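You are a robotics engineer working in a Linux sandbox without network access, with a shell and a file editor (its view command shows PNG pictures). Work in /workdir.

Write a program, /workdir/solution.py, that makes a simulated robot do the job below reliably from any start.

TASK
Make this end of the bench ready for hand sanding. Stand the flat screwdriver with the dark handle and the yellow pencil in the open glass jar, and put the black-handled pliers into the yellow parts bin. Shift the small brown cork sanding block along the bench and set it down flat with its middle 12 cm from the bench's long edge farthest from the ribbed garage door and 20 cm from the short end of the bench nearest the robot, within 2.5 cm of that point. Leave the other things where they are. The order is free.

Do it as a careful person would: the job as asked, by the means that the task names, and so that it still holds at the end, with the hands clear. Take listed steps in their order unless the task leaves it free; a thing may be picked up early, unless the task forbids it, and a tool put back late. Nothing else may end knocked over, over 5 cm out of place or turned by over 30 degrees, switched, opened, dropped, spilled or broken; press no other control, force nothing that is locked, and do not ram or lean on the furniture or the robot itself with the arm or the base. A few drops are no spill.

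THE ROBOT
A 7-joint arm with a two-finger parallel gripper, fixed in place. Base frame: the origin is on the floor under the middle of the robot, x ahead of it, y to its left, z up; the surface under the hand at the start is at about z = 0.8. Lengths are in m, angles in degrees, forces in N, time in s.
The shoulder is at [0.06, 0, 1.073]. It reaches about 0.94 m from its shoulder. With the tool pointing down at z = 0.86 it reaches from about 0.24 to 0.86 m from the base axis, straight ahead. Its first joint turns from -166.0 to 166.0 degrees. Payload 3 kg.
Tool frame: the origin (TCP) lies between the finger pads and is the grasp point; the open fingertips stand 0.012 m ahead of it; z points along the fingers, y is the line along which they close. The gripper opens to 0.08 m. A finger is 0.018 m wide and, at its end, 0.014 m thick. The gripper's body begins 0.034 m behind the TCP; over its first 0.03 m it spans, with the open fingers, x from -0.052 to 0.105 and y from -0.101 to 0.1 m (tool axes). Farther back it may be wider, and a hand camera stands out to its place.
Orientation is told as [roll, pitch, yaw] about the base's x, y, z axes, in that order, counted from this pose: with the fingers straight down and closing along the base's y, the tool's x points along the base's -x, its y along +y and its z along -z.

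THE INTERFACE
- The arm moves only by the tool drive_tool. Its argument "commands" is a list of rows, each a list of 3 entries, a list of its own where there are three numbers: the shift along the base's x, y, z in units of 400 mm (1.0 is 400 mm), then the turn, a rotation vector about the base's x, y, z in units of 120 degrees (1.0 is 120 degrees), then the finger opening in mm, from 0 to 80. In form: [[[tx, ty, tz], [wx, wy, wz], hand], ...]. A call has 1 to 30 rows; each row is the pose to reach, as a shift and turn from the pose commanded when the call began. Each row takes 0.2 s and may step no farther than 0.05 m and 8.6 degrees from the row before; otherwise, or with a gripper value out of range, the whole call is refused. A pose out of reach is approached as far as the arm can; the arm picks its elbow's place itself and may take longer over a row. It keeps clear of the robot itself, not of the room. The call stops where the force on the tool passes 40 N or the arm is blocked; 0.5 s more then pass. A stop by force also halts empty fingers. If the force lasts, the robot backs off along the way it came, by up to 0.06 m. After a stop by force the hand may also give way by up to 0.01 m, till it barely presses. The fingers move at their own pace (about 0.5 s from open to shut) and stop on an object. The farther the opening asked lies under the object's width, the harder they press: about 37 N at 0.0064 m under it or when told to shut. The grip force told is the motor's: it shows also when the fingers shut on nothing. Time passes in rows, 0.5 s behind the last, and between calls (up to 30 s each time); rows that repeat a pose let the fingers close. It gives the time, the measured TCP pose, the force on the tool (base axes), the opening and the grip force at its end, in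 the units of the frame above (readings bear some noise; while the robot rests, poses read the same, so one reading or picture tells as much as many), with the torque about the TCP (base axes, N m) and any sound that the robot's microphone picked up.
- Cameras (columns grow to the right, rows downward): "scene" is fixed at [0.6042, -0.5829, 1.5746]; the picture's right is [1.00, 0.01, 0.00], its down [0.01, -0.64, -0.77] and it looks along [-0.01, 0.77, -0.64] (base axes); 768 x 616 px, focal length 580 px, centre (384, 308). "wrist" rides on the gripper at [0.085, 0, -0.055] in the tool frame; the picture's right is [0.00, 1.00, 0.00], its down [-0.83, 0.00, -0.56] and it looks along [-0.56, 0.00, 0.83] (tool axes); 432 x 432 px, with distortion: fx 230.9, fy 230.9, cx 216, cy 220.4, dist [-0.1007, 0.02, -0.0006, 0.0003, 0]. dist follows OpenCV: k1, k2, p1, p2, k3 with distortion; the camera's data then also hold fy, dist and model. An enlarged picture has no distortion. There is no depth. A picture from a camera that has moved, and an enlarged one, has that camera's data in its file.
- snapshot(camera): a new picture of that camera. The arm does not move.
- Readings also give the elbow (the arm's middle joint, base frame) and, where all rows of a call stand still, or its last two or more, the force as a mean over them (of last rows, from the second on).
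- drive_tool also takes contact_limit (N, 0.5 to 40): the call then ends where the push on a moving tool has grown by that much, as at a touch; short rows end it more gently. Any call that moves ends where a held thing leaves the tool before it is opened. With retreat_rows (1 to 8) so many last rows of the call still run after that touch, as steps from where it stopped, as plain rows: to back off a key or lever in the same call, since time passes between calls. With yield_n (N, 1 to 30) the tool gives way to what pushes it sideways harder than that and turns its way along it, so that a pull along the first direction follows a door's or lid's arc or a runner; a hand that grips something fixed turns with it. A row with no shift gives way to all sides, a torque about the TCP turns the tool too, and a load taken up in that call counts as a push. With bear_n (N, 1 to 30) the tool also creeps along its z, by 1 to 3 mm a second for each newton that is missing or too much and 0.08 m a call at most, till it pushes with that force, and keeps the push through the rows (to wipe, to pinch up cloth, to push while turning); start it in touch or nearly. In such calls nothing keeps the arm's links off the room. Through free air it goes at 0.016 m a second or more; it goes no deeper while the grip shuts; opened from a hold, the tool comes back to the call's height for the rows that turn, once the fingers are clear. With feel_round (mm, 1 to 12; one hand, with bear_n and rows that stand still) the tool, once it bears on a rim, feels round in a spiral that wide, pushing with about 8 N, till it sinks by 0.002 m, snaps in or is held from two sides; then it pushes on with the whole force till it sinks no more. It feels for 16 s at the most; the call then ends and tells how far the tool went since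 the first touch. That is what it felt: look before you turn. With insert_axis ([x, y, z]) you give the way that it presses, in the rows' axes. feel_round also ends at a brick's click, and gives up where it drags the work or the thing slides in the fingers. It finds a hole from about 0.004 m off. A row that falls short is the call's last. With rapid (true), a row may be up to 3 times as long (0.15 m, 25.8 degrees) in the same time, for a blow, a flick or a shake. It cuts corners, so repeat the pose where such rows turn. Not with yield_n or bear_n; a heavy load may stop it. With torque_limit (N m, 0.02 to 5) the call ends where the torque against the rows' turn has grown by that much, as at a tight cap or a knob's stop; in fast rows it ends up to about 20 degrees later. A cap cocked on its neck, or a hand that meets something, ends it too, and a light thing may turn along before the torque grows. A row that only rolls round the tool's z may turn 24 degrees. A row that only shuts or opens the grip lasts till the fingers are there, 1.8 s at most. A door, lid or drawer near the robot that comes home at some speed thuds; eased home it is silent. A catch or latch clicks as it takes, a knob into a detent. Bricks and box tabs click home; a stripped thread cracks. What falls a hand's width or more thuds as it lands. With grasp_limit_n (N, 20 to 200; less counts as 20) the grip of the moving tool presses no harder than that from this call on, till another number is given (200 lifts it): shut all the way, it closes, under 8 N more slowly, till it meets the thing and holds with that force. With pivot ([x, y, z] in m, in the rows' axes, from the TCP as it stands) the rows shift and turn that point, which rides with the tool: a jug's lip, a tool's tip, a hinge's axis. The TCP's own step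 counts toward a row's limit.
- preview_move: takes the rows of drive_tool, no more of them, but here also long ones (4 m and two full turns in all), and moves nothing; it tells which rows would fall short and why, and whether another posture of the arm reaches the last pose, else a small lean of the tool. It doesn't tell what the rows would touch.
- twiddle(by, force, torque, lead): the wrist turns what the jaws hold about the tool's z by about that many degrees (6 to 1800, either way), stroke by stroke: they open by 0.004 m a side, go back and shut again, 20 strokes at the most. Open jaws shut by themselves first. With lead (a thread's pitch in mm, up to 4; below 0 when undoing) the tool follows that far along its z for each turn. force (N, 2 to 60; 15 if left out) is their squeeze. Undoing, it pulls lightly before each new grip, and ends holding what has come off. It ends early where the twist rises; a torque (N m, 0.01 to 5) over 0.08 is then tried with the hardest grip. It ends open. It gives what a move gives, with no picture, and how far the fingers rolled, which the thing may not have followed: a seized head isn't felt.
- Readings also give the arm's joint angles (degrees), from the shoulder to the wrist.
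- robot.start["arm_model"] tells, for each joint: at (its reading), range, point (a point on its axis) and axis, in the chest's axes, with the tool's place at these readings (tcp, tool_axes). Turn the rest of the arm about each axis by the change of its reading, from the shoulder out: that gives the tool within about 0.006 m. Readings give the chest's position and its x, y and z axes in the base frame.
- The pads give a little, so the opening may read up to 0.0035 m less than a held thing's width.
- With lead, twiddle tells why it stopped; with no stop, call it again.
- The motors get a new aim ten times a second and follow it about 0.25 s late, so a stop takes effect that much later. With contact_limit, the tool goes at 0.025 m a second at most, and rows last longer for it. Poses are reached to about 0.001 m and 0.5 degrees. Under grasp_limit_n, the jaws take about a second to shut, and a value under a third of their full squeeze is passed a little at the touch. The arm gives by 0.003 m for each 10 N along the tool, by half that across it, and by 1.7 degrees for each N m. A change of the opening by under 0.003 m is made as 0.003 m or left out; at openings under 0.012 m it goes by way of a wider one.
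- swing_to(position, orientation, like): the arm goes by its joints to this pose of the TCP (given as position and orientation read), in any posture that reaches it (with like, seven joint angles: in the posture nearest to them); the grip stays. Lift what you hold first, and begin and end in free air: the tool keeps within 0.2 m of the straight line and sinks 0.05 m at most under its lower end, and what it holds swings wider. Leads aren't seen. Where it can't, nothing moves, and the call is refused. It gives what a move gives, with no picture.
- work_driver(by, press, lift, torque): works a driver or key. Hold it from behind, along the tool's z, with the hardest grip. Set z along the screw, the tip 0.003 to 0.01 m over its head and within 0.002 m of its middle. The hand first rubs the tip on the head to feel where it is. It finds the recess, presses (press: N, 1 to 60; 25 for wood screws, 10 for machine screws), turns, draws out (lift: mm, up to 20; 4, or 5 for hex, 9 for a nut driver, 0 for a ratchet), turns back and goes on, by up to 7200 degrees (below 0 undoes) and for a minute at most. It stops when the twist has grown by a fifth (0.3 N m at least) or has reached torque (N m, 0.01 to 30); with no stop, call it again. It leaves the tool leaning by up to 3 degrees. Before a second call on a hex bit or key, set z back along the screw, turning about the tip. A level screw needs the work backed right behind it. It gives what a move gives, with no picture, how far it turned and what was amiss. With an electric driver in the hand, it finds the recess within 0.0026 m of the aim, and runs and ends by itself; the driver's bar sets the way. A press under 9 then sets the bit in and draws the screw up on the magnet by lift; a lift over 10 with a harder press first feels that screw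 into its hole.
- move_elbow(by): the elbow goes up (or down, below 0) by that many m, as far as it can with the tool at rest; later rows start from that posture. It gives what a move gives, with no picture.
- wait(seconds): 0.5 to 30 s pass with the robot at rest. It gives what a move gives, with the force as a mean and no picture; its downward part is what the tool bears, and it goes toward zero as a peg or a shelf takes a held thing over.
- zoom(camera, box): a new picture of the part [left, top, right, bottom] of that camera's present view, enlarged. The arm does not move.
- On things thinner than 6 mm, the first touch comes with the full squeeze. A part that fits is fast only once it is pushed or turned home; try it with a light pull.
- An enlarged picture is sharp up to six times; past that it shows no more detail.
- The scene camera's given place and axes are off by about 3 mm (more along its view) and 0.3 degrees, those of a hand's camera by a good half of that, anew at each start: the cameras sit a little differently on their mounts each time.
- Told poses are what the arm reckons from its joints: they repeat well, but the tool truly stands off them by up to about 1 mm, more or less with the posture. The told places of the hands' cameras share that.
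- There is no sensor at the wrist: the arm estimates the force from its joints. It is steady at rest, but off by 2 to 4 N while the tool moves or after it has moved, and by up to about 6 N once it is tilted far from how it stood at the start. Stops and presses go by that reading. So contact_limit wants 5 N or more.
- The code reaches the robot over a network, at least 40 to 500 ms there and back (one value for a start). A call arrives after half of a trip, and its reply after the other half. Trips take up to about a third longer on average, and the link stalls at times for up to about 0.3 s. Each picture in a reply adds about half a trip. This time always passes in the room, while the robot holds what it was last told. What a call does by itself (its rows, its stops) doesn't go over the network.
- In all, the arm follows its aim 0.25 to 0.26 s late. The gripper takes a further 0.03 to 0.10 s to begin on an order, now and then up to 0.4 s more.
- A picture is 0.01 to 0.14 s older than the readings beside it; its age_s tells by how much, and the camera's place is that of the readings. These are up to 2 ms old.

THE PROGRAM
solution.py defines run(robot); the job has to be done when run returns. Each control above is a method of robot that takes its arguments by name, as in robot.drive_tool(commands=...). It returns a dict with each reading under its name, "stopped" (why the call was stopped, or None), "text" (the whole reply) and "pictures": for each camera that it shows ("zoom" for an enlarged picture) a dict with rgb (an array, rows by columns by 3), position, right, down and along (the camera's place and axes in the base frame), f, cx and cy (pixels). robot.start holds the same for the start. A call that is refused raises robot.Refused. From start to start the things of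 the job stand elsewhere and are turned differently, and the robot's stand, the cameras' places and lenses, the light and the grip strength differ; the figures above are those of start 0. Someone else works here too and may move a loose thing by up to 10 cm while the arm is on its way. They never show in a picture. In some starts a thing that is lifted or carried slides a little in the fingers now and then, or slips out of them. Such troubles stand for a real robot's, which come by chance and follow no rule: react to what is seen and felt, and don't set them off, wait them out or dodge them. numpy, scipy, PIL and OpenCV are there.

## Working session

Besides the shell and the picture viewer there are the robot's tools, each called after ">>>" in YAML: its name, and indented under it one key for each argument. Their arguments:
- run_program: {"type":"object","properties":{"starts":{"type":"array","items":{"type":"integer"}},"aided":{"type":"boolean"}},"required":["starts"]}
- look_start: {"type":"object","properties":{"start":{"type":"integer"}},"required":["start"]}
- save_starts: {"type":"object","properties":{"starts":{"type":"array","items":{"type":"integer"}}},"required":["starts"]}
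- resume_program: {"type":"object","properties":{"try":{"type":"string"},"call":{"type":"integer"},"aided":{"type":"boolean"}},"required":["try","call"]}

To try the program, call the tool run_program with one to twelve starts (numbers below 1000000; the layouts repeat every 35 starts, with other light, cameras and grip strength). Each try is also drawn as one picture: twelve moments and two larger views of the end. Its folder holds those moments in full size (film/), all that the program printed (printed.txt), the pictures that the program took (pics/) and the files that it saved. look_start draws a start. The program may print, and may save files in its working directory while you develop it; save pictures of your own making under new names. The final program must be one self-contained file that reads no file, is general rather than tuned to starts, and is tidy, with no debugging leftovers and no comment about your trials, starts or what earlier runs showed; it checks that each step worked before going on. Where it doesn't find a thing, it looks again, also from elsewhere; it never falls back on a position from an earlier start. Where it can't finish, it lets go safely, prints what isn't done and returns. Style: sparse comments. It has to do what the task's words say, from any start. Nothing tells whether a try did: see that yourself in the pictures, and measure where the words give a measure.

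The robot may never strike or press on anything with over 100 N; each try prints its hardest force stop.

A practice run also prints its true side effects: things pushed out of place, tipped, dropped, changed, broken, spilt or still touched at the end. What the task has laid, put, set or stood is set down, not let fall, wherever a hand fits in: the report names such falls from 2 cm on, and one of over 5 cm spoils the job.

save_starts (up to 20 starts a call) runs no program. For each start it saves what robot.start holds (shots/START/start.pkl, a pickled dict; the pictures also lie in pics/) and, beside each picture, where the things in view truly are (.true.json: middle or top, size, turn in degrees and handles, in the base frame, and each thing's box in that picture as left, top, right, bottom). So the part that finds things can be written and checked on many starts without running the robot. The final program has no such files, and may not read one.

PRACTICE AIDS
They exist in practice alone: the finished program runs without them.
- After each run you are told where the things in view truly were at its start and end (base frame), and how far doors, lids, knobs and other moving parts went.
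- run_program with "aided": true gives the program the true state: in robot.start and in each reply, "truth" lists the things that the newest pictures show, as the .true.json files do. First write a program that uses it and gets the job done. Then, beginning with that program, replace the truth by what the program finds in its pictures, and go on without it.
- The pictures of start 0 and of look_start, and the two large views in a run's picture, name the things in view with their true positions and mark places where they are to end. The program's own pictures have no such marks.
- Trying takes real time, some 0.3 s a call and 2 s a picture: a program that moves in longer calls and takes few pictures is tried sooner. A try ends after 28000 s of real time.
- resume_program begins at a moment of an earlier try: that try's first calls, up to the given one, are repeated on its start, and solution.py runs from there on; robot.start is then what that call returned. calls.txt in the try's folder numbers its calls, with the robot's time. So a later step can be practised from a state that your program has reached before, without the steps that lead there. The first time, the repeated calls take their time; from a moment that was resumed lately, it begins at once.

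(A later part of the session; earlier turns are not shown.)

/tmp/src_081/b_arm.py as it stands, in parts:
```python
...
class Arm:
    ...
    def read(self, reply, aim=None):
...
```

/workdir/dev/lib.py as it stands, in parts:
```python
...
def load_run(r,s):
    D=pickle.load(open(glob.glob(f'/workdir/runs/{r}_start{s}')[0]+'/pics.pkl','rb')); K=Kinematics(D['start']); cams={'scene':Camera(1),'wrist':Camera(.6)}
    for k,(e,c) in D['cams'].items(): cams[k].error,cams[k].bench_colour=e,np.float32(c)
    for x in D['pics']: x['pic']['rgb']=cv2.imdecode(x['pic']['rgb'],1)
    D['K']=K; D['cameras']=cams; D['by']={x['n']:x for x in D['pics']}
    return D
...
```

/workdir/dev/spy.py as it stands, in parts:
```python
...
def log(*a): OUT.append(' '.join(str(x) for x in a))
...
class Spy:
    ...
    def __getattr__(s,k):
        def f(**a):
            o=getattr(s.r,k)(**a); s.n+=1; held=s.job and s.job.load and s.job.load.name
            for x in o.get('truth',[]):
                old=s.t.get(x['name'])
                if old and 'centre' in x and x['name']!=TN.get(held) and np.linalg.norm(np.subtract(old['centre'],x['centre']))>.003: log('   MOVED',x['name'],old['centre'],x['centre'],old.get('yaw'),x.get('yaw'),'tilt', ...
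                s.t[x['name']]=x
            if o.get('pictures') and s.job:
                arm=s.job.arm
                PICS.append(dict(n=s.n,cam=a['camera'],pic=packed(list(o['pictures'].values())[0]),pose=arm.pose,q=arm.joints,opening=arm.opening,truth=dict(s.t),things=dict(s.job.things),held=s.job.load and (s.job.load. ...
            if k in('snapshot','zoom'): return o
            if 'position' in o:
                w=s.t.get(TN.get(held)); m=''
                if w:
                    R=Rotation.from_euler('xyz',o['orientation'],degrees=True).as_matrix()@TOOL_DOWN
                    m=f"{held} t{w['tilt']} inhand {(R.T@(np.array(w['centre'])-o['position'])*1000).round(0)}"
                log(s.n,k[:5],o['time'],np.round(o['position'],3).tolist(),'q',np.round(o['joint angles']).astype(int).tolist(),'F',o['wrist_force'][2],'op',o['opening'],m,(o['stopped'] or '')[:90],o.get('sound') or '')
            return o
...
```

```bash
cd /workdir && cat dev/lg.py dev/vw.py dev/sum.py; grep -nE "^==|PRINT|MOVED|see (pencil|screwdriver)|hold|evidence|put " runs/083_start199/log.txt | cut -c1-150 | sed -n 1,140p
```

```text
import sys,re,glob
d=glob.glob(f'/workdir/runs/{sys.argv[1]}_start{sys.argv[2]}')[0]; a,b=int(sys.argv[3]),int(sys.argv[4]); n=0
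for l in open(d+'/log.txt').read().split('\n'):
    m=re.match(r'(\d+) ',l)
    if m: n=int(m[1])
    if a<=n<=b:
        if len(sys.argv)<6: l=re.sub(r' q \[.*?\]','',l)
        print(re.sub(r' +',' ',l.replace('stopped in row','STOP').replace('the force on the tool changed by as much as was asked; the commanded','touch').replace(' drive',''))[:200])
from lib import *
import sys
ims=[]
for a in sys.argv[1:]:
    r,s,ns=a.split(':'); D=load_run(r,s)
    for n in map(int,ns.split(',')):
        x=D['by'][n]; th=dict(x['things'])
        if x['held']: th[x['held'][0]]=x['pose']@np.linalg.inv(x['held'][1])
        im=draw(run_views(D,[n])[0],th,400); cv2.putText(im,f'{s}:{n}',(4,14),0,.5,(0,255,0)); ims.append(im)
save('/workdir/v.png',grid(ims,3))
import sys,glob,re
for pat in sys.argv[1:]:
  for d in sorted(glob.glob(f'/workdir/runs/{pat}*'),key=lambda d:int(d.split('start')[1])):
    try: L=open(d+'/log.txt').read().split('\n')
    except Exception: print(d,'no log'); continue
    o=[]; step=''; n=0
    for l in L:
        m=re.match(r'(\d+) ',l)
        if m: n=m[1]
        if l.startswith('=='):
            w=l.split(); step=w[1]; o.append({'take':'T','put_in':'P','lay':'L','confirm':'C','survey':'SURVEY','put_aside':'ASIDE'}.get(w[1],w[1])+(':'+w[2][:3] if w[1]=='take' else ':'+w[2] if w[1]=='LANDED' else ''))
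        elif l.startswith('PRINT') or 'Error' in l: o.append(f'\n    !!{n} '+l[:150]+'\n   ')
        elif 'put ' in l[:8]: o.append('(g%s l%s)'%tuple(f'{float(x)*1000:.0f}' if 'inf' not in x else x for x in l.split()[3::2]))
        elif 'MOVED' in l:
            a,b=[eval(x) for x in re.findall(r'\[.*?\]',l)]; dist=sum((x-y)**2 for x,y in zip(a[:2],b[:2]))**.5
            name=l.split('MOVED ')[1].split(' [')[0]
            if dist>.03 or (name not in('pencil','pliers','flat screwdriver') ) or step=='take': o.append(f'<{n} {name[:12]} {dist*1000:.0f}>')
            elif name=='pliers' and step=='put_in': o.append(f'[drop {1000*(a[2]-b[2]):.0f} t{l.split()[-1]}]')
        elif 'hold' in l[:9]:
            a,b=l.split('->'); a=a[a.index('['):]
            if a.strip()!=b.strip(): o.append(f'{{{n} {a}->{b}}}'.replace('.','').replace('  ',' '))
        elif 'in jar' in l or 'dark share' in l: o.append(l.split()[-1].strip('[]'))
        elif m and ('left the' in l or 'thud' in l or 'blocked' in l or 'passed' in l): o.append(f'\n    ##{n} '+l[l.index(' op '):][:170]+'\n   ')
    print(d.split('/')[-1],' '.join(o),L[-1].split(']')[-1])
1:== survey cpu 0
11:   see screwdriver [0.49  0.094 0.812] -78 err [-1.  0.] [0.51]
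13:   see pencil [0.552 0.211 0.804] -122 err [1. 0.] [0.83]
14:== take screwdriver cpu 26
16:   see screwdriver [0.49  0.094 0.812] -78 err [-1.  0.] [0.53]
18:   see screwdriver [0.49  0.093 0.812] -78 err [-1. -1.] [0.51]
21:   see screwdriver [0.489 0.096 0.812] -77 err [-2.  2.] [0.42]
25:   hold screwdriver [12.  0.  3.] 3 -> [12.  0.  3.] 3
26:   MOVED long mitred rail [0.352, 0.445, 0.819] [0.103, 0.729, 0.819] 43.0 -138.0 tilt 0
28:   MOVED long mitred rail [0.103, 0.729, 0.819] [0.352, 0.445, 0.819] -138.0 43.0 tilt 0
29:   MOVED long mitred rail [0.352, 0.445, 0.819] [0.103, 0.729, 0.819] 43.0 -138.0 tilt 0
31:   MOVED flat screwdriver [0.358, 0.478, 0.862] [0.348, 0.549, 0.824] 4.0 -2.0 tilt 95
32:   MOVED long mitred rail [0.103, 0.729, 0.819] [0.352, 0.445, 0.819] -138.0 43.0 tilt 0
33:   MOVED long mitred rail [0.352, 0.445, 0.819] [0.103, 0.729, 0.819] 43.0 -138.0 tilt 0
35:   MOVED long mitred rail [0.103, 0.729, 0.819] [0.352, 0.445, 0.819] -138.0 43.0 tilt 0
36:   MOVED long mitred rail [0.352, 0.445, 0.819] [0.103, 0.729, 0.819] 43.0 -138.0 tilt 0
38:   MOVED long mitred rail [0.103, 0.729, 0.819] [0.352, 0.445, 0.819] -138.0 43.0 tilt 0
39:   MOVED long mitred rail [0.352, 0.445, 0.819] [0.103, 0.729, 0.819] 43.0 -138.0 tilt 0
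41:   MOVED long mitred rail [0.103, 0.729, 0.819] [0.352, 0.445, 0.819] -138.0 43.0 tilt 0
42:   MOVED long mitred rail [0.352, 0.445, 0.819] [0.103, 0.729, 0.819] 43.0 -138.0 tilt 0
43:   MOVED long mitred rail [0.103, 0.729, 0.819] [0.352, 0.445, 0.819] -138.0 43.0 tilt 0
44:   MOVED long mitred rail [0.352, 0.445, 0.819] [0.103, 0.729, 0.819] 43.0 -138.0 tilt 0
45:== LANDED scr/rail/z0.824t95
46:== take pliers cpu 29
47:   MOVED long mitred rail [0.103, 0.729, 0.819] [0.352, 0.445, 0.819] -138.0 43.0 tilt 0
63:   hold pliers [11.  0.  5.] -180 -> [11.  0.  5.] -180
67:   MOVED pliers [0.409, 0.202, 0.858] [0.41, 0.21, 0.808] 51.0 59.0 tilt 1
68:   MOVED sanding block [0.359, 0.241, 0.815] [0.327, 0.259, 0.815] -45.0 -37.0 tilt 0
72:== LANDED pli/block/z0.808t1
73:== take pencil cpu 33
76:   see pencil [0.551 0.211 0.804] -122 err [0. 0.] [0.87]
78:   see pencil [0.552 0.211 0.804] -122 err [1. 0.] [0.88]
80:   see pencil [0.552 0.212 0.804] -122 err [1. 1.] [0.81]
84:   see pencil [0.552 0.213 0.804] -122 err [1. 2.] [0.82]
88:   hold pencil [ 0. -0. 10.] -0 -> [ 0. -0. 10.] -0
89:   MOVED long mitred rail [0.352, 0.445, 0.819] [0.103, 0.729, 0.819] 43.0 -138.0 tilt 0
91:   MOVED long mitred rail [0.103, 0.729, 0.819] [0.352, 0.445, 0.819] -138.0 43.0 tilt 0
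92:   MOVED long mitred rail [0.352, 0.445, 0.819] [0.103, 0.729, 0.819] 43.0 -138.0 tilt 0
94:   MOVED pencil [0.222, 0.407, 0.853] [0.222, 0.407, 0.817] -53.0 -53.0 tilt 90
95:   MOVED long mitred rail [0.103, 0.729, 0.819] [0.352, 0.445, 0.819] -138.0 43.0 tilt 0
96:   MOVED long mitred rail [0.352, 0.445, 0.819] [0.103, 0.729, 0.819] 43.0 -138.0 tilt 0
98:   MOVED long mitred rail [0.103, 0.729, 0.819] [0.352, 0.445, 0.819] -138.0 43.0 tilt 0
99:   MOVED long mitred rail [0.352, 0.445, 0.819] [0.103, 0.729, 0.819] 43.0 -138.0 tilt 0
101:   MOVED long mitred rail [0.103, 0.729, 0.819] [0.352, 0.445, 0.819] -138.0 43.0 tilt 0
102:   MOVED long mitred rail [0.352, 0.445, 0.819] [0.103, 0.729, 0.819] 43.0 -138.0 tilt 0
104:   MOVED long mitred rail [0.103, 0.729, 0.819] [0.352, 0.445, 0.819] -138.0 43.0 tilt 0
105:   MOVED long mitred rail [0.352, 0.445, 0.819] [0.103, 0.729, 0.819] 43.0 -138.0 tilt 0
106:   MOVED long mitred rail [0.103, 0.729, 0.819] [0.352, 0.445, 0.819] -138.0 43.0 tilt 0
107:   MOVED long mitred rail [0.352, 0.445, 0.819] [0.103, 0.729, 0.819] 43.0 -138.0 tilt 0
108:== LANDED pen/rail/z0.817t90
109:== survey cpu 35
110:   MOVED long mitred rail [0.103, 0.729, 0.819] [0.352, 0.445, 0.819] -138.0 43.0 tilt 0
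123:   see screwdriver [0.341 0.561 0.812] 5 err [-7. 12.] [0.3]
124:   see screwdriver [0.341 0.56  0.812] 5 err [-7. 11.] [0.31]
125:   see screwdriver propped [0.349 0.548 0.826] -1 err [ 1. -1.] [0.39]
129:   see pencil [0.205 0.417 0.804] -143 err [-17.  10.] [0.55]
130:   see pencil [0.205 0.417 0.804] -143 err [-17.  10.] [0.55]
131:   see pencil propped [0.223 0.407 0.818] -144 err [ 1. -0.] [0.74]
132:== take pencil cpu 130
133:   MOVED long mitred rail [0.352, 0.445, 0.819] [0.103, 0.729, 0.819] 43.0 -138.0 tilt 0
135:   MOVED long mitred rail [0.103, 0.729, 0.819] [0.352, 0.445, 0.819] -138.0 43.0 tilt 0
136:   MOVED long mitred rail [0.352, 0.445, 0.819] [0.103, 0.729, 0.819] 43.0 -138.0 tilt 0
138:   MOVED long mitred rail [0.103, 0.729, 0.819] [0.352, 0.445, 0.819] -138.0 43.0 tilt 0
139:   MOVED long mitred rail [0.352, 0.445, 0.819] [0.103, 0.729, 0.819] 43.0 -138.0 tilt 0
140:   MOVED long mitred rail [0.103, 0.729, 0.819] [0.352, 0.445, 0.819] -138.0 43.0 tilt 0
141:   MOVED long mitred rail [0.352, 0.445, 0.819] [0.103, 0.729, 0.819] 43.0 -138.0 tilt 0
142:   see pencil [0.223 0.406 0.818] -145 err [ 1. -1.] [0.73]
143:   MOVED long mitred rail [0.103, 0.729, 0.819] [0.352, 0.445, 0.819] -138.0 43.0 tilt 0
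144:   MOVED long mitred rail [0.352, 0.445, 0.819] [0.103, 0.729, 0.819] 43.0 -138.0 tilt 0
146:   MOVED long mitred rail [0.103, 0.729, 0.819] [0.352, 0.445, 0.819] -138.0 43.0 tilt 0
147:   MOVED long mitred rail [0.352, 0.445, 0.819] [0.103, 0.729, 0.819] 43.0 -138.0 tilt 0
148:   MOVED long mitred rail [0.103, 0.729, 0.819] [0.352, 0.445, 0.819] -138.0 43.0 tilt 0
149:   MOVED long mitred rail [0.352, 0.445, 0.819] [0.103, 0.729, 0.819] 43.0 -138.0 tilt 0
150:   see pencil [0.222 0.407 0.818] -143 err [ 0. -0.] [0.76]
151:   MOVED long mitred rail [0.103, 0.729, 0.819] [0.352, 0.445, 0.819] -138.0 43.0 tilt 0
152:   MOVED long mitred rail [0.352, 0.445, 0.819] [0.103, 0.729, 0.819] 43.0 -138.0 tilt 0
154:   MOVED long mitred rail [0.103, 0.729, 0.819] [0.352, 0.445, 0.819] -138.0 43.0 tilt 0
155:   MOVED long mitred rail [0.352, 0.445, 0.819] [0.103, 0.729, 0.819] 43.0 -138.0 tilt 0
157:   MOVED long mitred rail [0.103, 0.729, 0.819] [0.352, 0.445, 0.819] -138.0 43.0 tilt 0
158:   MOVED long mitred rail [0.352, 0.445, 0.819] [0.103, 0.729, 0.819] 43.0 -138.0 tilt 0
159:   MOVED long mitred rail [0.103, 0.729, 0.819] [0.352, 0.445, 0.819] -138.0 43.0 tilt 0
160:   MOVED long mitred rail [0.352, 0.445, 0.819] [0.103, 0.729, 0.819] 43.0 -138.0 tilt 0
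161:   see pencil [0.222 0.408 0.818] -143 err [-0.  1.] [0.79]
162:   MOVED long mitred rail [0.103, 0.729, 0.819] [0.352, 0.445, 0.819] -138.0 43.0 tilt 0
163:   MOVED long mitred rail [0.352, 0.445, 0.819] [0.103, 0.729, 0.819] 43.0 -138.0 tilt 0
165:   MOVED long mitred rail [0.103, 0.729, 0.819] [0.352, 0.445, 0.819] -138.0 43.0 tilt 0
166:   MOVED long mitred rail [0.352, 0.445, 0.819] [0.103, 0.729, 0.819] 43.0 -138.0 tilt 0
168:   MOVED long mitred rail [0.103, 0.729, 0.819] [0.352, 0.445, 0.819] -138.0 43.0 tilt 0
169:   MOVED long mitred rail [0.352, 0.445, 0.819] [0.103, 0.729, 0.819] 43.0 -138.0 tilt 0
171:   MOVED long mitred rail [0.103, 0.729, 0.819] [0.352, 0.445, 0.819] -138.0 43.0 tilt 0
172:   MOVED long mitred rail [0.352, 0.445, 0.819] [0.103, 0.729, 0.819] 43.0 -138.0 tilt 0
173:   MOVED long mitred rail [0.103, 0.729, 0.819] [0.352, 0.445, 0.819] -138.0 43.0 tilt 0
174:   MOVED long mitred rail [0.352, 0.445, 0.819] [0.103, 0.729, 0.819] 43.0 -138.0 tilt 0
175:   see pencil [0.223 0.407 0.818] -144 err [ 1. -0.] [0.76]
176:   MOVED long mitred rail [0.103, 0.729, 0.819] [0.352, 0.445, 0.819] -138.0 43.0 tilt 0
177:   MOVED long mitred rail [0.352, 0.445, 0.819] [0.103, 0.729, 0.819] 43.0 -138.0 tilt 0
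179:   MOVED long mitred rail [0.103, 0.729, 0.819] [0.352, 0.445, 0.819] -138.0 43.0 tilt 0
180:   MOVED long mitred rail [0.352, 0.445, 0.819] [0.103, 0.729, 0.819] 43.0 -138.0 tilt 0
181:   MOVED long mitred rail [0.103, 0.729, 0.819] [0.352, 0.445, 0.819] -138.0 43.0 tilt 0
182:   MOVED long mitred rail [0.352, 0.445, 0.819] [0.103, 0.729, 0.819] 43.0 -138.0 tilt 0
183:   see pencil [0.223 0.407 0.818] -144 err [ 1. -0.] [0.74]
184:   MOVED long mitred rail [0.103, 0.729, 0.819] [0.352, 0.445, 0.819] -138.0 43.0 tilt 0
185:   MOVED long mitred rail [0.352, 0.445, 0.819] [0.103, 0.729, 0.819] 43.0 -138.0 tilt 0
187:   MOVED long mitred rail [0.103, 0.729, 0.819] [0.352, 0.445, 0.819] -138.0 43.0 tilt 0
188:   MOVED long mitred rail [0.352, 0.445, 0.819] [0.103, 0.729, 0.819] 43.0 -138.0 tilt 0
190:   MOVED long mitred rail [0.103, 0.729, 0.819] [0.352, 0.445, 0.819] -138.0 43.0 tilt 0
191:   MOVED long mitred rail [0.352, 0.445, 0.819] [0.103, 0.729, 0.819] 43.0 -138.0 tilt 0
192:   MOVED long mitred rail [0.103, 0.729, 0.819] [0.352, 0.445, 0.819] -138.0 43.0 tilt 0
193:   MOVED long mitred rail [0.352, 0.445, 0.819] [0.103, 0.729, 0.819] 43.0 -138.0 tilt 0
194:   see pencil [0.223 0.408 0.818] -143 err [1. 1.] [0.76]
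195:   MOVED long mitred rail [0.103, 0.729, 0.819] [0.352, 0.445, 0.819] -138.0 43.0 tilt 0
196:   MOVED long mitred rail [0.352, 0.445, 0.819] [0.103, 0.729, 0.819] 43.0 -138.0 tilt 0
198:   MOVED long mitred rail [0.103, 0.729, 0.819] [0.352, 0.445, 0.819] -138.0 43.0 tilt 0
199:   MOVED long mitred rail [0.352, 0.445, 0.819] [0.103, 0.729, 0.819] 43.0 -138.0 tilt 0
201:   MOVED long mitred rail [0.103, 0.729, 0.819] [0.352, 0.445, 0.819] -138.0 43.0 tilt 0
202:   MOVED long mitred rail [0.352, 0.445, 0.819] [0.103, 0.729, 0.819] 43.0 -138.0 tilt 0
204:   MOVED long mitred rail [0.103, 0.729, 0.819] [0.352, 0.445, 0.819] -138.0 43.0 tilt 0
205:   MOVED long mitred rail [0.352, 0.445, 0.819] [0.103, 0.729, 0.819] 43.0 -138.0 tilt 0
207:   MOVED long mitred rail [0.103, 0.729, 0.819] [0.352, 0.445, 0.819] -138.0 43.0 tilt 0
208:   MOVED long mitred rail [0.352, 0.445, 0.819] [0.103, 0.729, 0.819] 43.0 -138.0 tilt 0
209:   MOVED long mitred rail [0.103, 0.729, 0.819] [0.352, 0.445, 0.819] -138.0 43.0 tilt 0
210:   MOVED long mitred rail [0.352, 0.445, 0.819] [0.103, 0.729, 0.819] 43.0 -138.0 tilt 0
211:   see pencil [0.223 0.406 0.818] -144 err [ 1. -1.] [0.77]
212:   MOVED long mitred rail [0.103, 0.729, 0.819] [0.352, 0.445, 0.819] -138.0 43.0 tilt 0
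213:   MOVED long mitred rail [0.352, 0.445, 0.819] [0.103, 0.729, 0.819] 43.0 -138.0 tilt 0
215:   MOVED long mitred rail [0.103, 0.729, 0.819] [0.352, 0.445, 0.819] -138.0 43.0 tilt 0
216:   MOVED long mitred rail [0.352, 0.445, 0.819] [0.103, 0.729, 0.819] 43.0 -138.0 tilt 0
217:   MOVED long mitred rail [0.103, 0.729, 0.819] [0.352, 0.445, 0.819] -138.0 43.0 tilt 0
218:   MOVED long mitred rail [0.352, 0.445, 0.819] [0.103, 0.729, 0.819] 43.0 -138.0 tilt 0
219:   see pencil [0.222 0.405 0.818] -143 err [-0. -2.] [0.76]
220:   MOVED long mitred rail [0.103, 0.729, 0.819] [0.352, 0.445, 0.819] -138.0 43.0 tilt 0
221:   MOVED long mitred rail [0.352, 0.445, 0.819] [0.103, 0.729, 0.819] 43.0 -138.0 tilt 0
223:   MOVED long mitred rail [0.103, 0.729, 0.819] [0.352, 0.445, 0.819] -138.0 43.0 tilt 0
224:   MOVED long mitred rail [0.352, 0.445, 0.819] [0.103, 0.729, 0.819] 43.0 -138.0 tilt 0
226:   MOVED long mitred rail [0.103, 0.729, 0.819] [0.352, 0.445, 0.819] -138.0 43.0 tilt 0
227:   MOVED long mitred rail [0.352, 0.445, 0.819] [0.103, 0.729, 0.819] 43.0 -138.0 tilt 0
228:   MOVED long mitred rail [0.103, 0.729, 0.819] [0.352, 0.445, 0.819] -138.0 43.0 tilt 0
229:   MOVED long mitred rail [0.352, 0.445, 0.819] [0.103, 0.729, 0.819] 43.0 -138.0 tilt 0
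230:   see pencil [0.221 0.404 0.818] -143 err [-1. -3.] [0.77]
231:   MOVED long mitred rail [0.103, 0.729, 0.819] [0.352, 0.445, 0.819] -138.0 43.0 tilt 0
```

```bash
cd /workdir/dev && sed -i "s/if old and 'centre' in x and/if old and 'centre' in x and 'rail' not in x['name'] and/" spy.py && sed -i '/mitred rail/d' ../runs/083_*/log.txt && python sum.py 083 | cut -c1-420
```

```text
083_start199 SURVEY T:scr <31 flat screwdr 72> LANDED:scr/rail/z0.824t95 T:pli <59 pliers 8> <59 sanding bloc 37> LANDED:pli/block/z0.808t1 T:pen <85 pencil 0> LANDED:pen/rail/z0.817t90 SURVEY T:pen 
    !!159 PRINT pencil: could not get the fingers round the pencil
    ASIDE SURVEY T:pen 
    !!230 PRINT pencil: could not get the fingers round the pencil
    ASIDE SURVEY T:pli {270 [-49 -0 38] 150 -> [-46 -2 43] 147} P {273 [-46 -2 43] 147 -> [-24 -3 59] 121} (g0 l28) {293 [-24 -3 59] 121 -> [-44 -3 49] 143} <302 parts bin 5> (g0 l2) C 3.68 drag SURVEY T:pen L (g0 l8) T:pen P (g0 l0) C 0.76 T:scr <411 flat screwdr 67> P (g0 l0) 
    !!440 PRINT screwdriver: the screwdriver caught on the rim of the jar
    ASIDE L (g0 l10) SURVEY C 0.11 0.07 0.07 
    !!473 PRINT screwdriver: cannot see the screwdriver in the jar
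    ASIDE SURVEY C 0.07 0.06 0.05 
    !!494 PRINT screwdriver: cannot see the screwdriver in the jar
    ASIDE SURVEY T:scr P {526 [65 -0 41] 33 -> [76 -0 34] 28} (g0 l2) C 0.54 T:blo L (g0 l8)  cpu 472 MB 401
083_start200 SURVEY T:pli <34 pliers 0> LANDED:pli/rail/z0.834t1 T:scr <47 flat screwdr 4> <56 flat screwdr 45> LANDED:scr/rail/z0.828t89 SURVEY T:pen P (g0 l1) C 0.76 T:pli P {128 [-57 -0 23] 165 -> [-59  1 20] 169} (g0 l3) {136 [-59  1 20] 169 -> [-59 -0 12] 177} C 5.38 T:scr <147 flat screwdr 79> 
    !!150 PRINT screwdriver: lost sight of the screwdriver
    ASIDE SURVEY T:scr 
    !!167 PRINT screwdriver: found no way to bring the screwdriver into the jar
    ASIDE SURVEY T:scr 
    !!183 PRINT screwdriver: found no way to bring the screwdriver into the jar
    ASIDE SURVEY drag SURVEY T:scr 
    !!223 PRINT screwdriver: found no way to bring the screwdriver into the jar
    ASIDE SURVEY T:scr 
    !!238 PRINT screwdriver: found no way to bring the screwdriver into the jar
    ASIDE SURVEY drag SURVEY T:scr 
    !!279 PRINT screwdriver: found no way to bring the screwdriver into the jar
    ASIDE SURVEY T:blo L (g0 l8) T:scr 
    !!324 PRINT screwdriver: found no way to bring the screwdriver into the jar
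    ASIDE SURVEY drag SURVEY T:scr 
    !!365 PRINT screwdriver: found no way to bring the screwdriver into the jar
    ASIDE SURVEY 
    !!380 PRINT Not done: the screwdriver.
     cpu 479 MB 322
083_start201 SURVEY T:pli <32 pliers 0> LANDED:pli/rail/z0.834t1 SURVEY T:pen L (g0 l8) T:pen P (g0 l1) C 0.67 0.69 T:pli L (g0 l9) T:pli P {159 [-57  0 24] 165 -> [-57 -1 22] 167} (g0 l2) {165 [-57 -1 22] 167 -> [-60  1 15] 175} C 3.89 T:scr P (g0 l1) {196 [-65  0 41] 147 -> [-69  0 42] 147} C 0.54 T:blo L {221 [ 4 -0 19] -15 -> [ 2 -0 18] -15} (g0 l8)  cpu 132 MB 254
083_start202 SURVEY T:scr <38 flat screwdr 5> LANDED:scr/block/z0.843t3 T:pen <61 pencil 55> LANDED:pen/rail/z0.804t90 SURVEY T:pen 
    !!83 PRINT pencil: found no way to bring the pencil into the jar
    ASIDE SURVEY T:pen 
    !!103 PRINT pencil: found no way to bring the pencil into the jar
    ASIDE SURVEY T:pli L (g0 l10) T:pli 
    ##169  op 0.0 pliers t1 inhand [  6.  -5. 110.] stopped in row 4: the held thing left the tool; the commanded pose is now the measured one 
    
    !!170 PRINT pliers: the pliers slipped out of the fingers
    ASIDE SURVEY T:pli P {212 [-37  0 31] 150 -> [28 0 41] 60} 
    !!212 PRINT pliers: found no way into the bin with this hold
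    ASIDE L {215 [28 0 41] 60 -> [-34  0 33] 147} (g0 l9) SURVEY T:pli P (g0 l10) {270 [30 -0 38] 42 -> [30 -1 36] 39} C 1.24 1.92 drag SURVEY T:pen 
    !!310 PRINT pencil: found no way to bring the pencil into the jar
    ASIDE SURVEY T:pen 
    !!329 PRINT pencil: found no way to bring the pencil into the jar
    ASIDE SURVEY drag 
    !!349 PRINT pencil: found no way to draw the pencil into the open
    ASIDE SURVEY T:pen 
    !!369 PRINT pencil: found no way to bring the pencil into the jar
    ASIDE SURVEY T:blo 
    !!388 PRINT block: found no way to bring the block to its place
    ASIDE SURVEY T:blo 
    !!409 PRINT block: found no way to bring the block to its place
    ASIDE SURVEY T:pen 
    !!430 PRINT pencil: found no way to bring the pencil into the jar
    ASIDE SURVEY drag 
    !!451 PRINT pencil: found no way to draw the pencil into the open
    ASIDE SURVEY T:scr P (g0 l3) C 0.66 drag <511 sanding bloc 80> SURVEY T:blo L (g0 l8) 
    !!557 PRINT Not done: the pencil.
     cpu 760 MB 483
083_start203 SURVEY T:pen <32 pencil 124> <33 pencil 12> LANDED:pen/rail/z0.804t90 T:pli <57 pliers 0> LANDED:pli/block/z0.838t1 SURVEY T:pen L (g0 l8) T:pen P (g0 l0) C 0.79 T:pli P {166 [-51  0 37] 150 -> [-45  0 39] 151} (g0 l14) C 0.70 3.82 T:scr P {202 [65 -0 42] 33 -> [73 -0 34] 30} (g0 l1) C 0.54 T:blo L (g0 l8)  cpu 131 MB 295
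083_start204 SURVEY T:pli <42 pliers 6> <42 sanding bloc 4> LANDED:pli/block/z0.838t1 SURVEY T:pen L (g0 l11) T:pen 
    ##109  op 0.0 pencil t88 inhand [-159.   -2.  106.] stopped in row 8: the held thing left the tool; the commanded pose is now the measured one 
    
    !!110 PRINT pencil: the pencil slipped out of the fingers
    ASIDE SURVEY T:pen P (g0 l1) C 0.65 0.68 T:pli <176 sanding bloc 4> {183 [50 -0 37] 30 -> [28 1 56] 56} P (g0 l0) {191 [28 1 56] 56 -> [49 2 42] 28} <191 parts bin 5> C 0.99 5.54 T:scr P (g0 l1) C 0. 0.63 T:blo L (g0 l8)  cpu 202 MB 303
083_start205 SURVEY T:pen <49 pencil 93> LANDED:pen/rail/z0.804t90 T:pli <74 pliers 13> <74 sanding bloc 4> LANDED:pli/block/z0.833t58 T:scr <96 flat screwdr 27> LANDED:scr/rail/z0.844t44 SURVEY T:pen 
    !!121 PRINT pencil: found no way to bring the pencil into the jar
    ASIDE SURVEY T:pen 
    !!142 PRINT pencil: found no way to bring the pencil into the jar
    ASIDE SURVEY T:pli <175 pliers 6> <175 sanding bloc 19> <178 pliers 4> <179 pliers 3> 
    !!181 PRINT pliers: the fingers did not close on the pliers
    ASIDE SURVEY T:pli <223 pliers 11> <223 sanding bloc 84> <226 pliers 37> 
    !!229 PRINT pliers: the fingers did not close on the pliers
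    ASIDE SURVEY drag 
    !!248 PRINT pencil: found no way to draw the pencil into the open
    ASIDE SURVEY T:pen 
    !!269 PRINT pencil: found no way to bring the pencil into the jar
    ASIDE SURVEY drag SURVEY T:pli L (g0 l8) T:pli P {370 [30 0 39] 42 -> [30 -1 39] 43} (g0 l1) C 4.41 T:pen 
    !!382 PRINT pencil: found no way to bring the pencil into the jar
    ASIDE SURVEY drag 
    !!401 PRINT pencil: found no way to draw the pencil into the open
    ASIDE SURVEY T:blo L (g0 l8) T:pen 
    !!449 PRINT pencil: found no way to bring the pencil into the jar
    ASIDE SURVEY T:pen 
    !!468 PRINT pencil: found no way to bring the pencil into the jar
    ASIDE SURVEY T:scr P (g0 l1) C 0.48 
    !!517 PRINT Not done: the pencil.
     cpu 948 MB 453
083_start206 SURVEY T:scr <31 flat screwdr 7> LANDED:scr/block/z0.847t19 SURVEY T:pen P (g0 l1) C 0.71 T:pli 
    ##96  op 0.0 pliers t1 inhand [41.  7. 50.] stopped in row 3: the held thing left the tool; the commanded pose is now the measured one 
    
    !!97 PRINT pliers: the pliers slipped out of the fingers
    ASIDE SURVEY T:pli P (g0 l1) C 1.41 4.01 T:scr P (g0 l4) C 0. 0.5 T:blo 
    !!209 PRINT block: could not get the fingers round the block
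    ASIDE SURVEY T:blo 
    !!245 PRINT block: could not get the fingers round the block
    ASIDE SURVEY drag <265 sanding bloc 49> SURVEY T:blo L (g0 l8)  cpu 215 MB 336
```

```bash
cd /workdir/dev && python lg.py 083 199 398 500 | cut -c1-170 | grep -vE "see (jar|bin|sander|block)" | head -110
```

```text
400 859.5 [0.55, 0.442, 1.078] F 0.5 op 0.0065 pencil t159 inhand [35. 1. 52.] 
401 866.1 [0.563, 0.443, 1.019] F 0.7 op 0.0065 pencil t159 inhand [35. 0. 52.] 
402 872.8 [0.573, 0.443, 0.961] F 2.3 op 0.0065 pencil t159 inhand [35. 1. 52.] 
403 875.8 [0.573, 0.444, 0.939] F 0.2 op 0.0065 pencil t159 inhand [35. 0. 52.] 
 put pencil: cost 0 left 0.000
 hold pencil [35. 0. 52.] 45 -> [35. 0. 52.] 45
 MOVED pencil [0.584, 0.444, 0.877] [0.586, 0.445, 0.865] -93.0 -91.0 tilt 145
406 877.9 [0.573, 0.444, 0.939] F 0.2 op 0.0135 
407 879.2 [0.573, 0.444, 0.958] F 0.5 op 0.0135 
408 880.1 [0.573, 0.444, 0.994] F 0.1 op 0.0135 
== confirm pencil cpu 416
 see pencil in jar [0.586 0.444 0.869] -2 err [ 0. -1.] [0.76]
 evidence 1.68
== take screwdriver cpu 416
411 886.1 [0.273, 0.55, 0.994] F 1.1 op 0.0495 
 see screwdriver [0.352 0.549 0.826] 0 err [ 3. -2.] [0.45]
 MOVED flat screwdriver [0.349, 0.551, 0.823] [0.357, 0.618, 0.816] -1.0 -2.0 tilt 76
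414 893.2 [0.273, 0.55, 0.88] F 1.9 op 0.0495 
 see screwdriver [0.352 0.623 0.812] 0 err [-5. 5.] [0.27]
417 897.9 [0.273, 0.55, 0.899] F 0.3 op 0.0495 
418 899.5 [0.273, 0.55, 0.993] F 0.6 op 0.0495 
419 901.3 [0.277, 0.623, 0.994] F 1.5 op 0.0495 
 see screwdriver [0.353 0.623 0.812] 1 err [-4. 5.] [0.31]
422 908.6 [0.276, 0.623, 0.875] F 2.8 op 0.0495 
 see screwdriver [0.354 0.623 0.812] 0 err [-3. 5.] [0.34]
425 913.1 [0.276, 0.623, 0.827] F 3.0 op 0.0495 
426 915.9 [0.276, 0.622, 0.815] F 4.1 op 0.0495 
 see screwdriver [0.358 0.621 0.812] 2 err [1. 3.] [0.37]
429 919.2 [0.276, 0.622, 0.815] F 4.1 op 0.0323 
430 920.5 [0.276, 0.622, 0.833] F -0.3 op 0.0323 screwdriver t76 inhand [78. 5. 21.] 
431 922.9 [0.276, 0.623, 0.995] F 0.5 op 0.0323 screwdriver t76 inhand [78. 4. 21.] 
 hold screwdriver [79. -0. 24.] 18 -> [79. -0. 24.] 18
== put_in cpu 427
434 927.6 [0.556, 0.474, 1.166] F -4.2 op 0.032 screwdriver t84 inhand [79. 5. 21.] 
 hold screwdriver [79. -0. 24.] 18 -> [79. -0. 24.] 18
437 930.1 [0.557, 0.474, 1.133] F -2.1 op 0.032 screwdriver t84 inhand [79. 5. 21.] 
438 936.7 [0.566, 0.465, 1.075] F -2.9 op 0.032 screwdriver t84 inhand [79. 5. 21.] 
439 943.4 [0.574, 0.456, 1.017] F -2.8 op 0.032 screwdriver t84 inhand [79. 4. 21.] 
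440 947.0 [0.574, 0.456, 0.989] F -1.3 op 0.032 screwdriver t84 inhand [78. 5. 21.] 
 put screwdriver: cost 0 left 0.000
 hold screwdriver [79. -0. 24.] 18 -> [79. -0. 24.] 18
PRINT screwdriver: the screwdriver caught on the rim of the jar
== put_aside cpu 428
== lay cpu 428
443 948.9 [0.574, 0.457, 1.009] F -4.1 op 0.032 screwdriver t84 inhand [78. 5. 21.] 
444 951.2 [0.574, 0.457, 1.165] F -3.4 op 0.032 screwdriver t84 inhand [79. 5. 20.] 
445 955.1 [0.296, 0.674, 0.996] F 2.4 op 0.032 screwdriver t77 inhand [78. 5. 20.] 
 hold screwdriver [79. -0. 24.] 18 -> [79. -0. 24.] 18
448 962.8 [0.295, 0.674, 0.835] F 2.1 op 0.032 screwdriver t76 inhand [78. 5. 20.] 
449 966.1 [0.295, 0.674, 0.816] F 2.7 op 0.032 screwdriver t78 inhand [80. 4. 15.] STOP 13: touch po 
450 967.5 [0.295, 0.674, 0.816] F 2.5 op 0.032 screwdriver t78 inhand [80. 4. 15.] 
 put screwdriver: cost 0 left 0.010
451 969.1 [0.295, 0.674, 0.816] F 2.7 op 0.05 
452 970.3 [0.295, 0.674, 0.836] F 2.4 op 0.05 
453 972.6 [0.295, 0.674, 0.994] F 1.4 op 0.05 
 see screwdriver [0.346 0.626 0.813] -42 err [-8. 8.] [0.53]
== survey cpu 429
456 977.3 [0.59, 0.532, 1.145] F 1.4 op 0.05 
459 982.0 [0.364, 0.341, 1.205] F 2.6 op 0.05 
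462 985.8 [0.778, 0.283, 1.132] F 0.7 op 0.05 
465 991.5 [0.669, -0.004, 1.145] F -1.0 op 0.05 
 see screwdriver [0.667 0.738 0.812] -50 err [313. 120.] [0.2]
== confirm screwdriver cpu 439
 see screwdriver in jar [0.595 0.404 0.896] 140 err [ 241. -214.] [0.11]
 evidence 0.48
470 1008.4 [0.592, 0.448, 1.151] F 2.2 op 0.05 
 see screwdriver in jar [0.599 0.426 0.912] -4 err [ 245. -192.] [0.07]
 evidence 0.31
473 1015.1 [0.541, 0.495, 1.144] F 2.1 op 0.05 
 see screwdriver in jar [0.6 0.426 0.912] -4 err [ 246. -192.] [0.07]
 evidence 0.31
PRINT screwdriver: cannot see the screwdriver in the jar
== put_aside cpu 441
== survey cpu 441
476 1022.7 [0.62, 0.422, 1.177] F 1.1 op 0.05 
477 1027.9 [0.683, 0.365, 1.199] F 0.2 op 0.05 
480 1032.4 [0.484, 0.234, 1.145] F 1.0 op 0.05 
483 1036.5 [0.782, 0.258, 1.181] F 3.2 op 0.05 
486 1039.8 [0.624, 0.014, 1.204] F 1.6 op 0.05 
 see screwdriver [0.369 0.607 0.812] -44 err [ 15. -11.] [0.28]
== confirm screwdriver cpu 452
 see screwdriver in jar [0.59 0.431 0.912] 4 err [ 236. -187.] [0.07]
 evidence 0.31
491 1056.4 [0.591, 0.448, 1.152] F 0.8 op 0.05 
 see screwdriver in jar [0.593 0.444 0.913] 6 err [ 239. -174.] [0.06]
 evidence 0.25
494 1062.9 [0.541, 0.494, 1.145] F 2.1 op 0.05 
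 see screwdriver in jar [0.592 0.445 0.913] 11 err [ 238. -173.] [0.05]
 evidence 0.23
PRINT screwdriver: cannot see the screwdriver in the jar
== put_aside cpu 453
== survey cpu 453
497 1066.0 [0.595, 0.522, 1.191] F 2.4 op 0.05 
500 1069.7 [0.426, 0.351, 1.205] F 2.6 op 0.05 
```

```bash
cd /workdir/dev && python lg.py 083 200 139 152 | cut -c1-170; echo; python lg.py 083 206 175 266 | cut -c1-150 | grep -vE "see (jar|bin|sander)" | head -70
```

```text
139 351.8 [0.673, 0.661, 0.923] F 5.5 op 0.0543 pliers t48 inhand [-60. -9. 14.] 
140 354.8 [0.672, 0.661, 0.917] F 0.8 op 0.0664 pliers t1 inhand [-83. -3. 64.] 
141 356.4 [0.672, 0.661, 0.917] F 0.8 op 0.0664 
142 358.0 [0.672, 0.661, 0.936] F 0.3 op 0.0664 
143 359.4 [0.672, 0.661, 0.994] F 0.9 op 0.0664 
== confirm pliers cpu 165
 dark share 5.38
== take screwdriver cpu 165
146 371.6 [0.131, 0.777, 0.996] F 0.9 op 0.0503 
147 372.8 [0.112, 0.781, 0.993] F 0.8 op 0.0503 
 see screwdriver [0.119 0.786 0.828] -13 err [-5. 1.] [0.58]
 MOVED flat screwdriver [0.124, 0.785, 0.828] [0.177, 0.844, 0.828] -13.0 -20.0 tilt 95
150 379.3 [0.112, 0.788, 0.89] F 1.6 op 0.0503 
 see screwdriver [0.14 0.755 0.828] -17 err [-37. -89.] [0.02]
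PRINT screwdriver: lost sight of the screwdriver
== put_aside cpu 171

175 400.9 [0.406, 0.771, 1.068] F 2.7 op 0.031 screwdriver t108 inhand [68. 0. 46.] 
176 407.5 [0.4, 0.78, 1.01] F 3.6 op 0.031 screwdriver t108 inhand [68. 0. 47.] 
177 410.9 [0.401, 0.781, 0.985] F 8.0 op 0.031 screwdriver t108 inhand [68. 1. 47.] 
 put screwdriver: cost 0 left 0.004
 hold screwdriver [64. 0. 42.] 33 -> [64. 0. 42.] 33
 MOVED flat screwdriver [0.386, 0.8, 0.906] [0.383, 0.802, 0.903] 128.0 127.0 tilt 113
180 413.3 [0.401, 0.781, 0.985] F 3.1 op 0.0458 
181 414.5 [0.4, 0.781, 0.999] F 1.6 op 0.0458 
182 416.4 [0.4, 0.781, 1.125] F -0.2 op 0.0458 
== confirm screwdriver cpu 189
 see screwdriver in jar [0.401 0.794 0.913] 69 err [18. -8.] [0.]
 evidence 0.00
185 421.6 [0.331, 0.669, 1.185] F 0.9 op 0.0458 
 see screwdriver in jar [0.383 0.801 0.907] 127 err [-0. -1.] [0.5]
 evidence 2.29
 see block [0.234 0.821 0.8 ] 91 err [1. 0.] [0.72]
== take block cpu 190
190 425.4 [0.233, 0.776, 1.056] F 3.4 op 0.08 
 see block [0.233 0.821 0.8 ] 91 err [ 0. -0.] [0.75]
193 433.6 [0.233, 0.777, 0.879] F 2.1 op 0.08 
 see block [0.225 0.82 0.8 ] 92 err [-8. -1.] [0.5]
196 435.4 [0.233, 0.777, 0.898] F -0.4 op 0.08 
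197 437.6 [0.233, 0.777, 1.055] F -0.5 op 0.08 
198 438.9 [0.226, 0.777, 1.056] F 0.6 op 0.08 
 see block [0.234 0.821 0.8 ] 90 err [1. 0.] [0.76]
201 440.9 [0.234, 0.778, 1.056] F 1.1 op 0.08 
 see block [0.233 0.821 0.8 ] 91 err [0. 0.] [0.75]
204 449.0 [0.234, 0.778, 0.878] F 2.7 op 0.08 
 see block [0.225 0.821 0.8 ] 93 err [-8. -0.] [0.52]
207 450.7 [0.235, 0.778, 0.898] F 0.6 op 0.08 
208 452.9 [0.234, 0.778, 1.055] F -0.9 op 0.08 
209 454.6 [0.224, 0.841, 1.055] F 0.9 op 0.08 
 see block [0.233 0.821 0.8 ] 91 err [ 0. -0.] [0.74]
PRINT block: could not get the fingers round the block
== put_aside cpu 192
== survey cpu 192
212 460.1 [0.067, 0.747, 1.146] F -0.9 op 0.08 
215 463.9 [0.062, 0.488, 1.205] F 0.9 op 0.08 
218 467.6 [0.436, 0.693, 1.132] F -0.2 op 0.08 
221 472.9 [0.569, 0.452, 1.146] F -0.1 op 0.08 
 see block [0.233 0.821 0.8 ] 91 err [-0. 0.] [0.76]
== take block cpu 198
226 483.2 [0.233, 0.778, 1.056] F 1.2 op 0.08 
 see block [0.233 0.821 0.8 ] 91 err [-0. -0.] [0.76]
229 491.3 [0.234, 0.778, 0.878] F 2.6 op 0.08 
 see block [0.224 0.82 0.8 ] 93 err [-9. -1.] [0.52]
232 492.9 [0.234, 0.778, 0.898] F 1.0 op 0.08 
233 495.1 [0.234, 0.778, 1.054] F 1.1 op 0.08 
234 496.9 [0.224, 0.841, 1.056] F 1.7 op 0.08 
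 see block [0.233 0.821 0.8 ] 91 err [ 0. -0.] [0.73]
237 499.2 [0.235, 0.778, 1.055] F 0.1 op 0.08 
 see block [0.233 0.821 0.8 ] 91 err [-0. 0.] [0.68]
240 507.3 [0.235, 0.778, 0.879] F 2.1 op 0.08 
 see block [0.224 0.821 0.8 ] 91 err [-9. -0.] [0.5]
243 509.0 [0.235, 0.778, 0.898] F -1.1 op 0.08 
244 511.2 [0.234, 0.777, 1.055] F 0.6 op 0.08 
245 512.6 [0.226, 0.777, 1.055] F 1.0 op 0.08 
 see block [0.233 0.821 0.8 ] 90 err [0. 0.] [0.75]
PRINT block: could not get the fingers round the block
== put_aside cpu 200
== survey cpu 200
248 516.8 [0.253, 0.672, 1.203] F 0.1 op 0.08 
251 520.6 [0.209, 0.468, 1.146] F 0.5 op 0.08 
254 524.5 [0.443, 0.657, 1.181] F -0.6 op 0.08 
257 527.7 [0.512, 0.415, 1.206] F 0.8 op 0.08 
 see block [0.233 0.821 0.8 ] 91 err [0. 0.] [0.75]
== drag block cpu 206
260 540.0 [0.233, 0.813, 1.055] F 1.4 op 0.0 
263 548.9 [0.236, 0.824, 0.859] F 1.4 op 0.0 
264 551.8 [0.237, 0.825, 0.845] F 3.2 op 0.0 STOP 10: touch po 
```

```bash
cd /workdir/dev && cat > mover.py <<'E'
import glob,re
n=0
for f in sorted(glob.glob('/workdir/runs/*/log.txt')):
    L=open(f).read().split('\n'); step=''; n+=1
    if not any('err [' in l for l in L[:30]): n-=1; continue
    for i,l in enumerate(L):
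        if l.startswith('=='): step=l
        if 'MOVED' in l and 'rail' not in l:
            try: a,b=[eval(x) for x in re.findall(r'\[.*?\]',l)]
            except Exception: continue
            d=sum((x-y)**2 for x,y in zip(a[:2],b[:2]))**.5
            if .035<d<.11 and abs(a[2]-b[2])<.008 and 'take' in step:
                nx=next((x for x in L[i:] if re.match(r'\d+ ',x)),'')
                print(f.split('/')[-2],step[3:20],l.strip()[6:90],f'{d*1000:.0f}',nx[:45])
print(n)
E
python mover.py
```

```text
054_start179 take block cpu 98 sanding block [0.36, 0.731, 0.815] [0.323, 0.685, 0.815] -90.0 -89.0 tilt 0 59 309 drive 680.0 [0.36, 0.689, 0.879] q [48, 4
083_start199 take pliers cpu 2 sanding block [0.359, 0.241, 0.815] [0.327, 0.259, 0.815] -45.0 -37.0 tilt 0 37 60 drive 141.5 [0.409, 0.214, 0.863] q [36, 1
083_start199 take screwdriver  flat screwdriver [0.349, 0.551, 0.823] [0.357, 0.618, 0.816] -1.0 -2.0 tilt 76 67 414 drive 893.2 [0.273, 0.55, 0.88] q [62, 22
083_start200 take screwdriver  flat screwdriver [0.124, 0.785, 0.828] [0.177, 0.844, 0.828] -13.0 -20.0 tilt 95 79 150 drive 379.3 [0.112, 0.788, 0.89] q [80, 5
083_start205 take pliers cpu 4 sanding block [0.571, 0.37, 0.815] [0.488, 0.358, 0.815] 172.0 -177.0 tilt 0 84 226 drive 699.3 [0.619, 0.297, 0.813] q [4, 4
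149
```

```bash
cd /workdir/dev && python - <<'E'
from lib import *
for r,s,lo,hi in (('083',206,191,196),('083',199,440,443),('083',202,209,216),('083',202,75,84)):
    D=load_run(r,s); print(s,[(x['n'],x['cam']) for x in D['pics'] if lo<=x['n']<=hi])
E
python vw.py 083:206:191,194,195 083:199:441,442,454
```

```text
206 [(191, 'wrist'), (192, 'scene'), (194, 'wrist'), (195, 'scene')]
199 [(441, 'wrist'), (442, 'scene')]
202 [(210, 'wrist'), (211, 'scene'), (213, 'wrist'), (214, 'scene'), (216, 'wrist')]
202 [(75, 'scene'), (77, 'wrist'), (78, 'scene'), (81, 'wrist'), (82, 'scene'), (84, 'wrist')]
```

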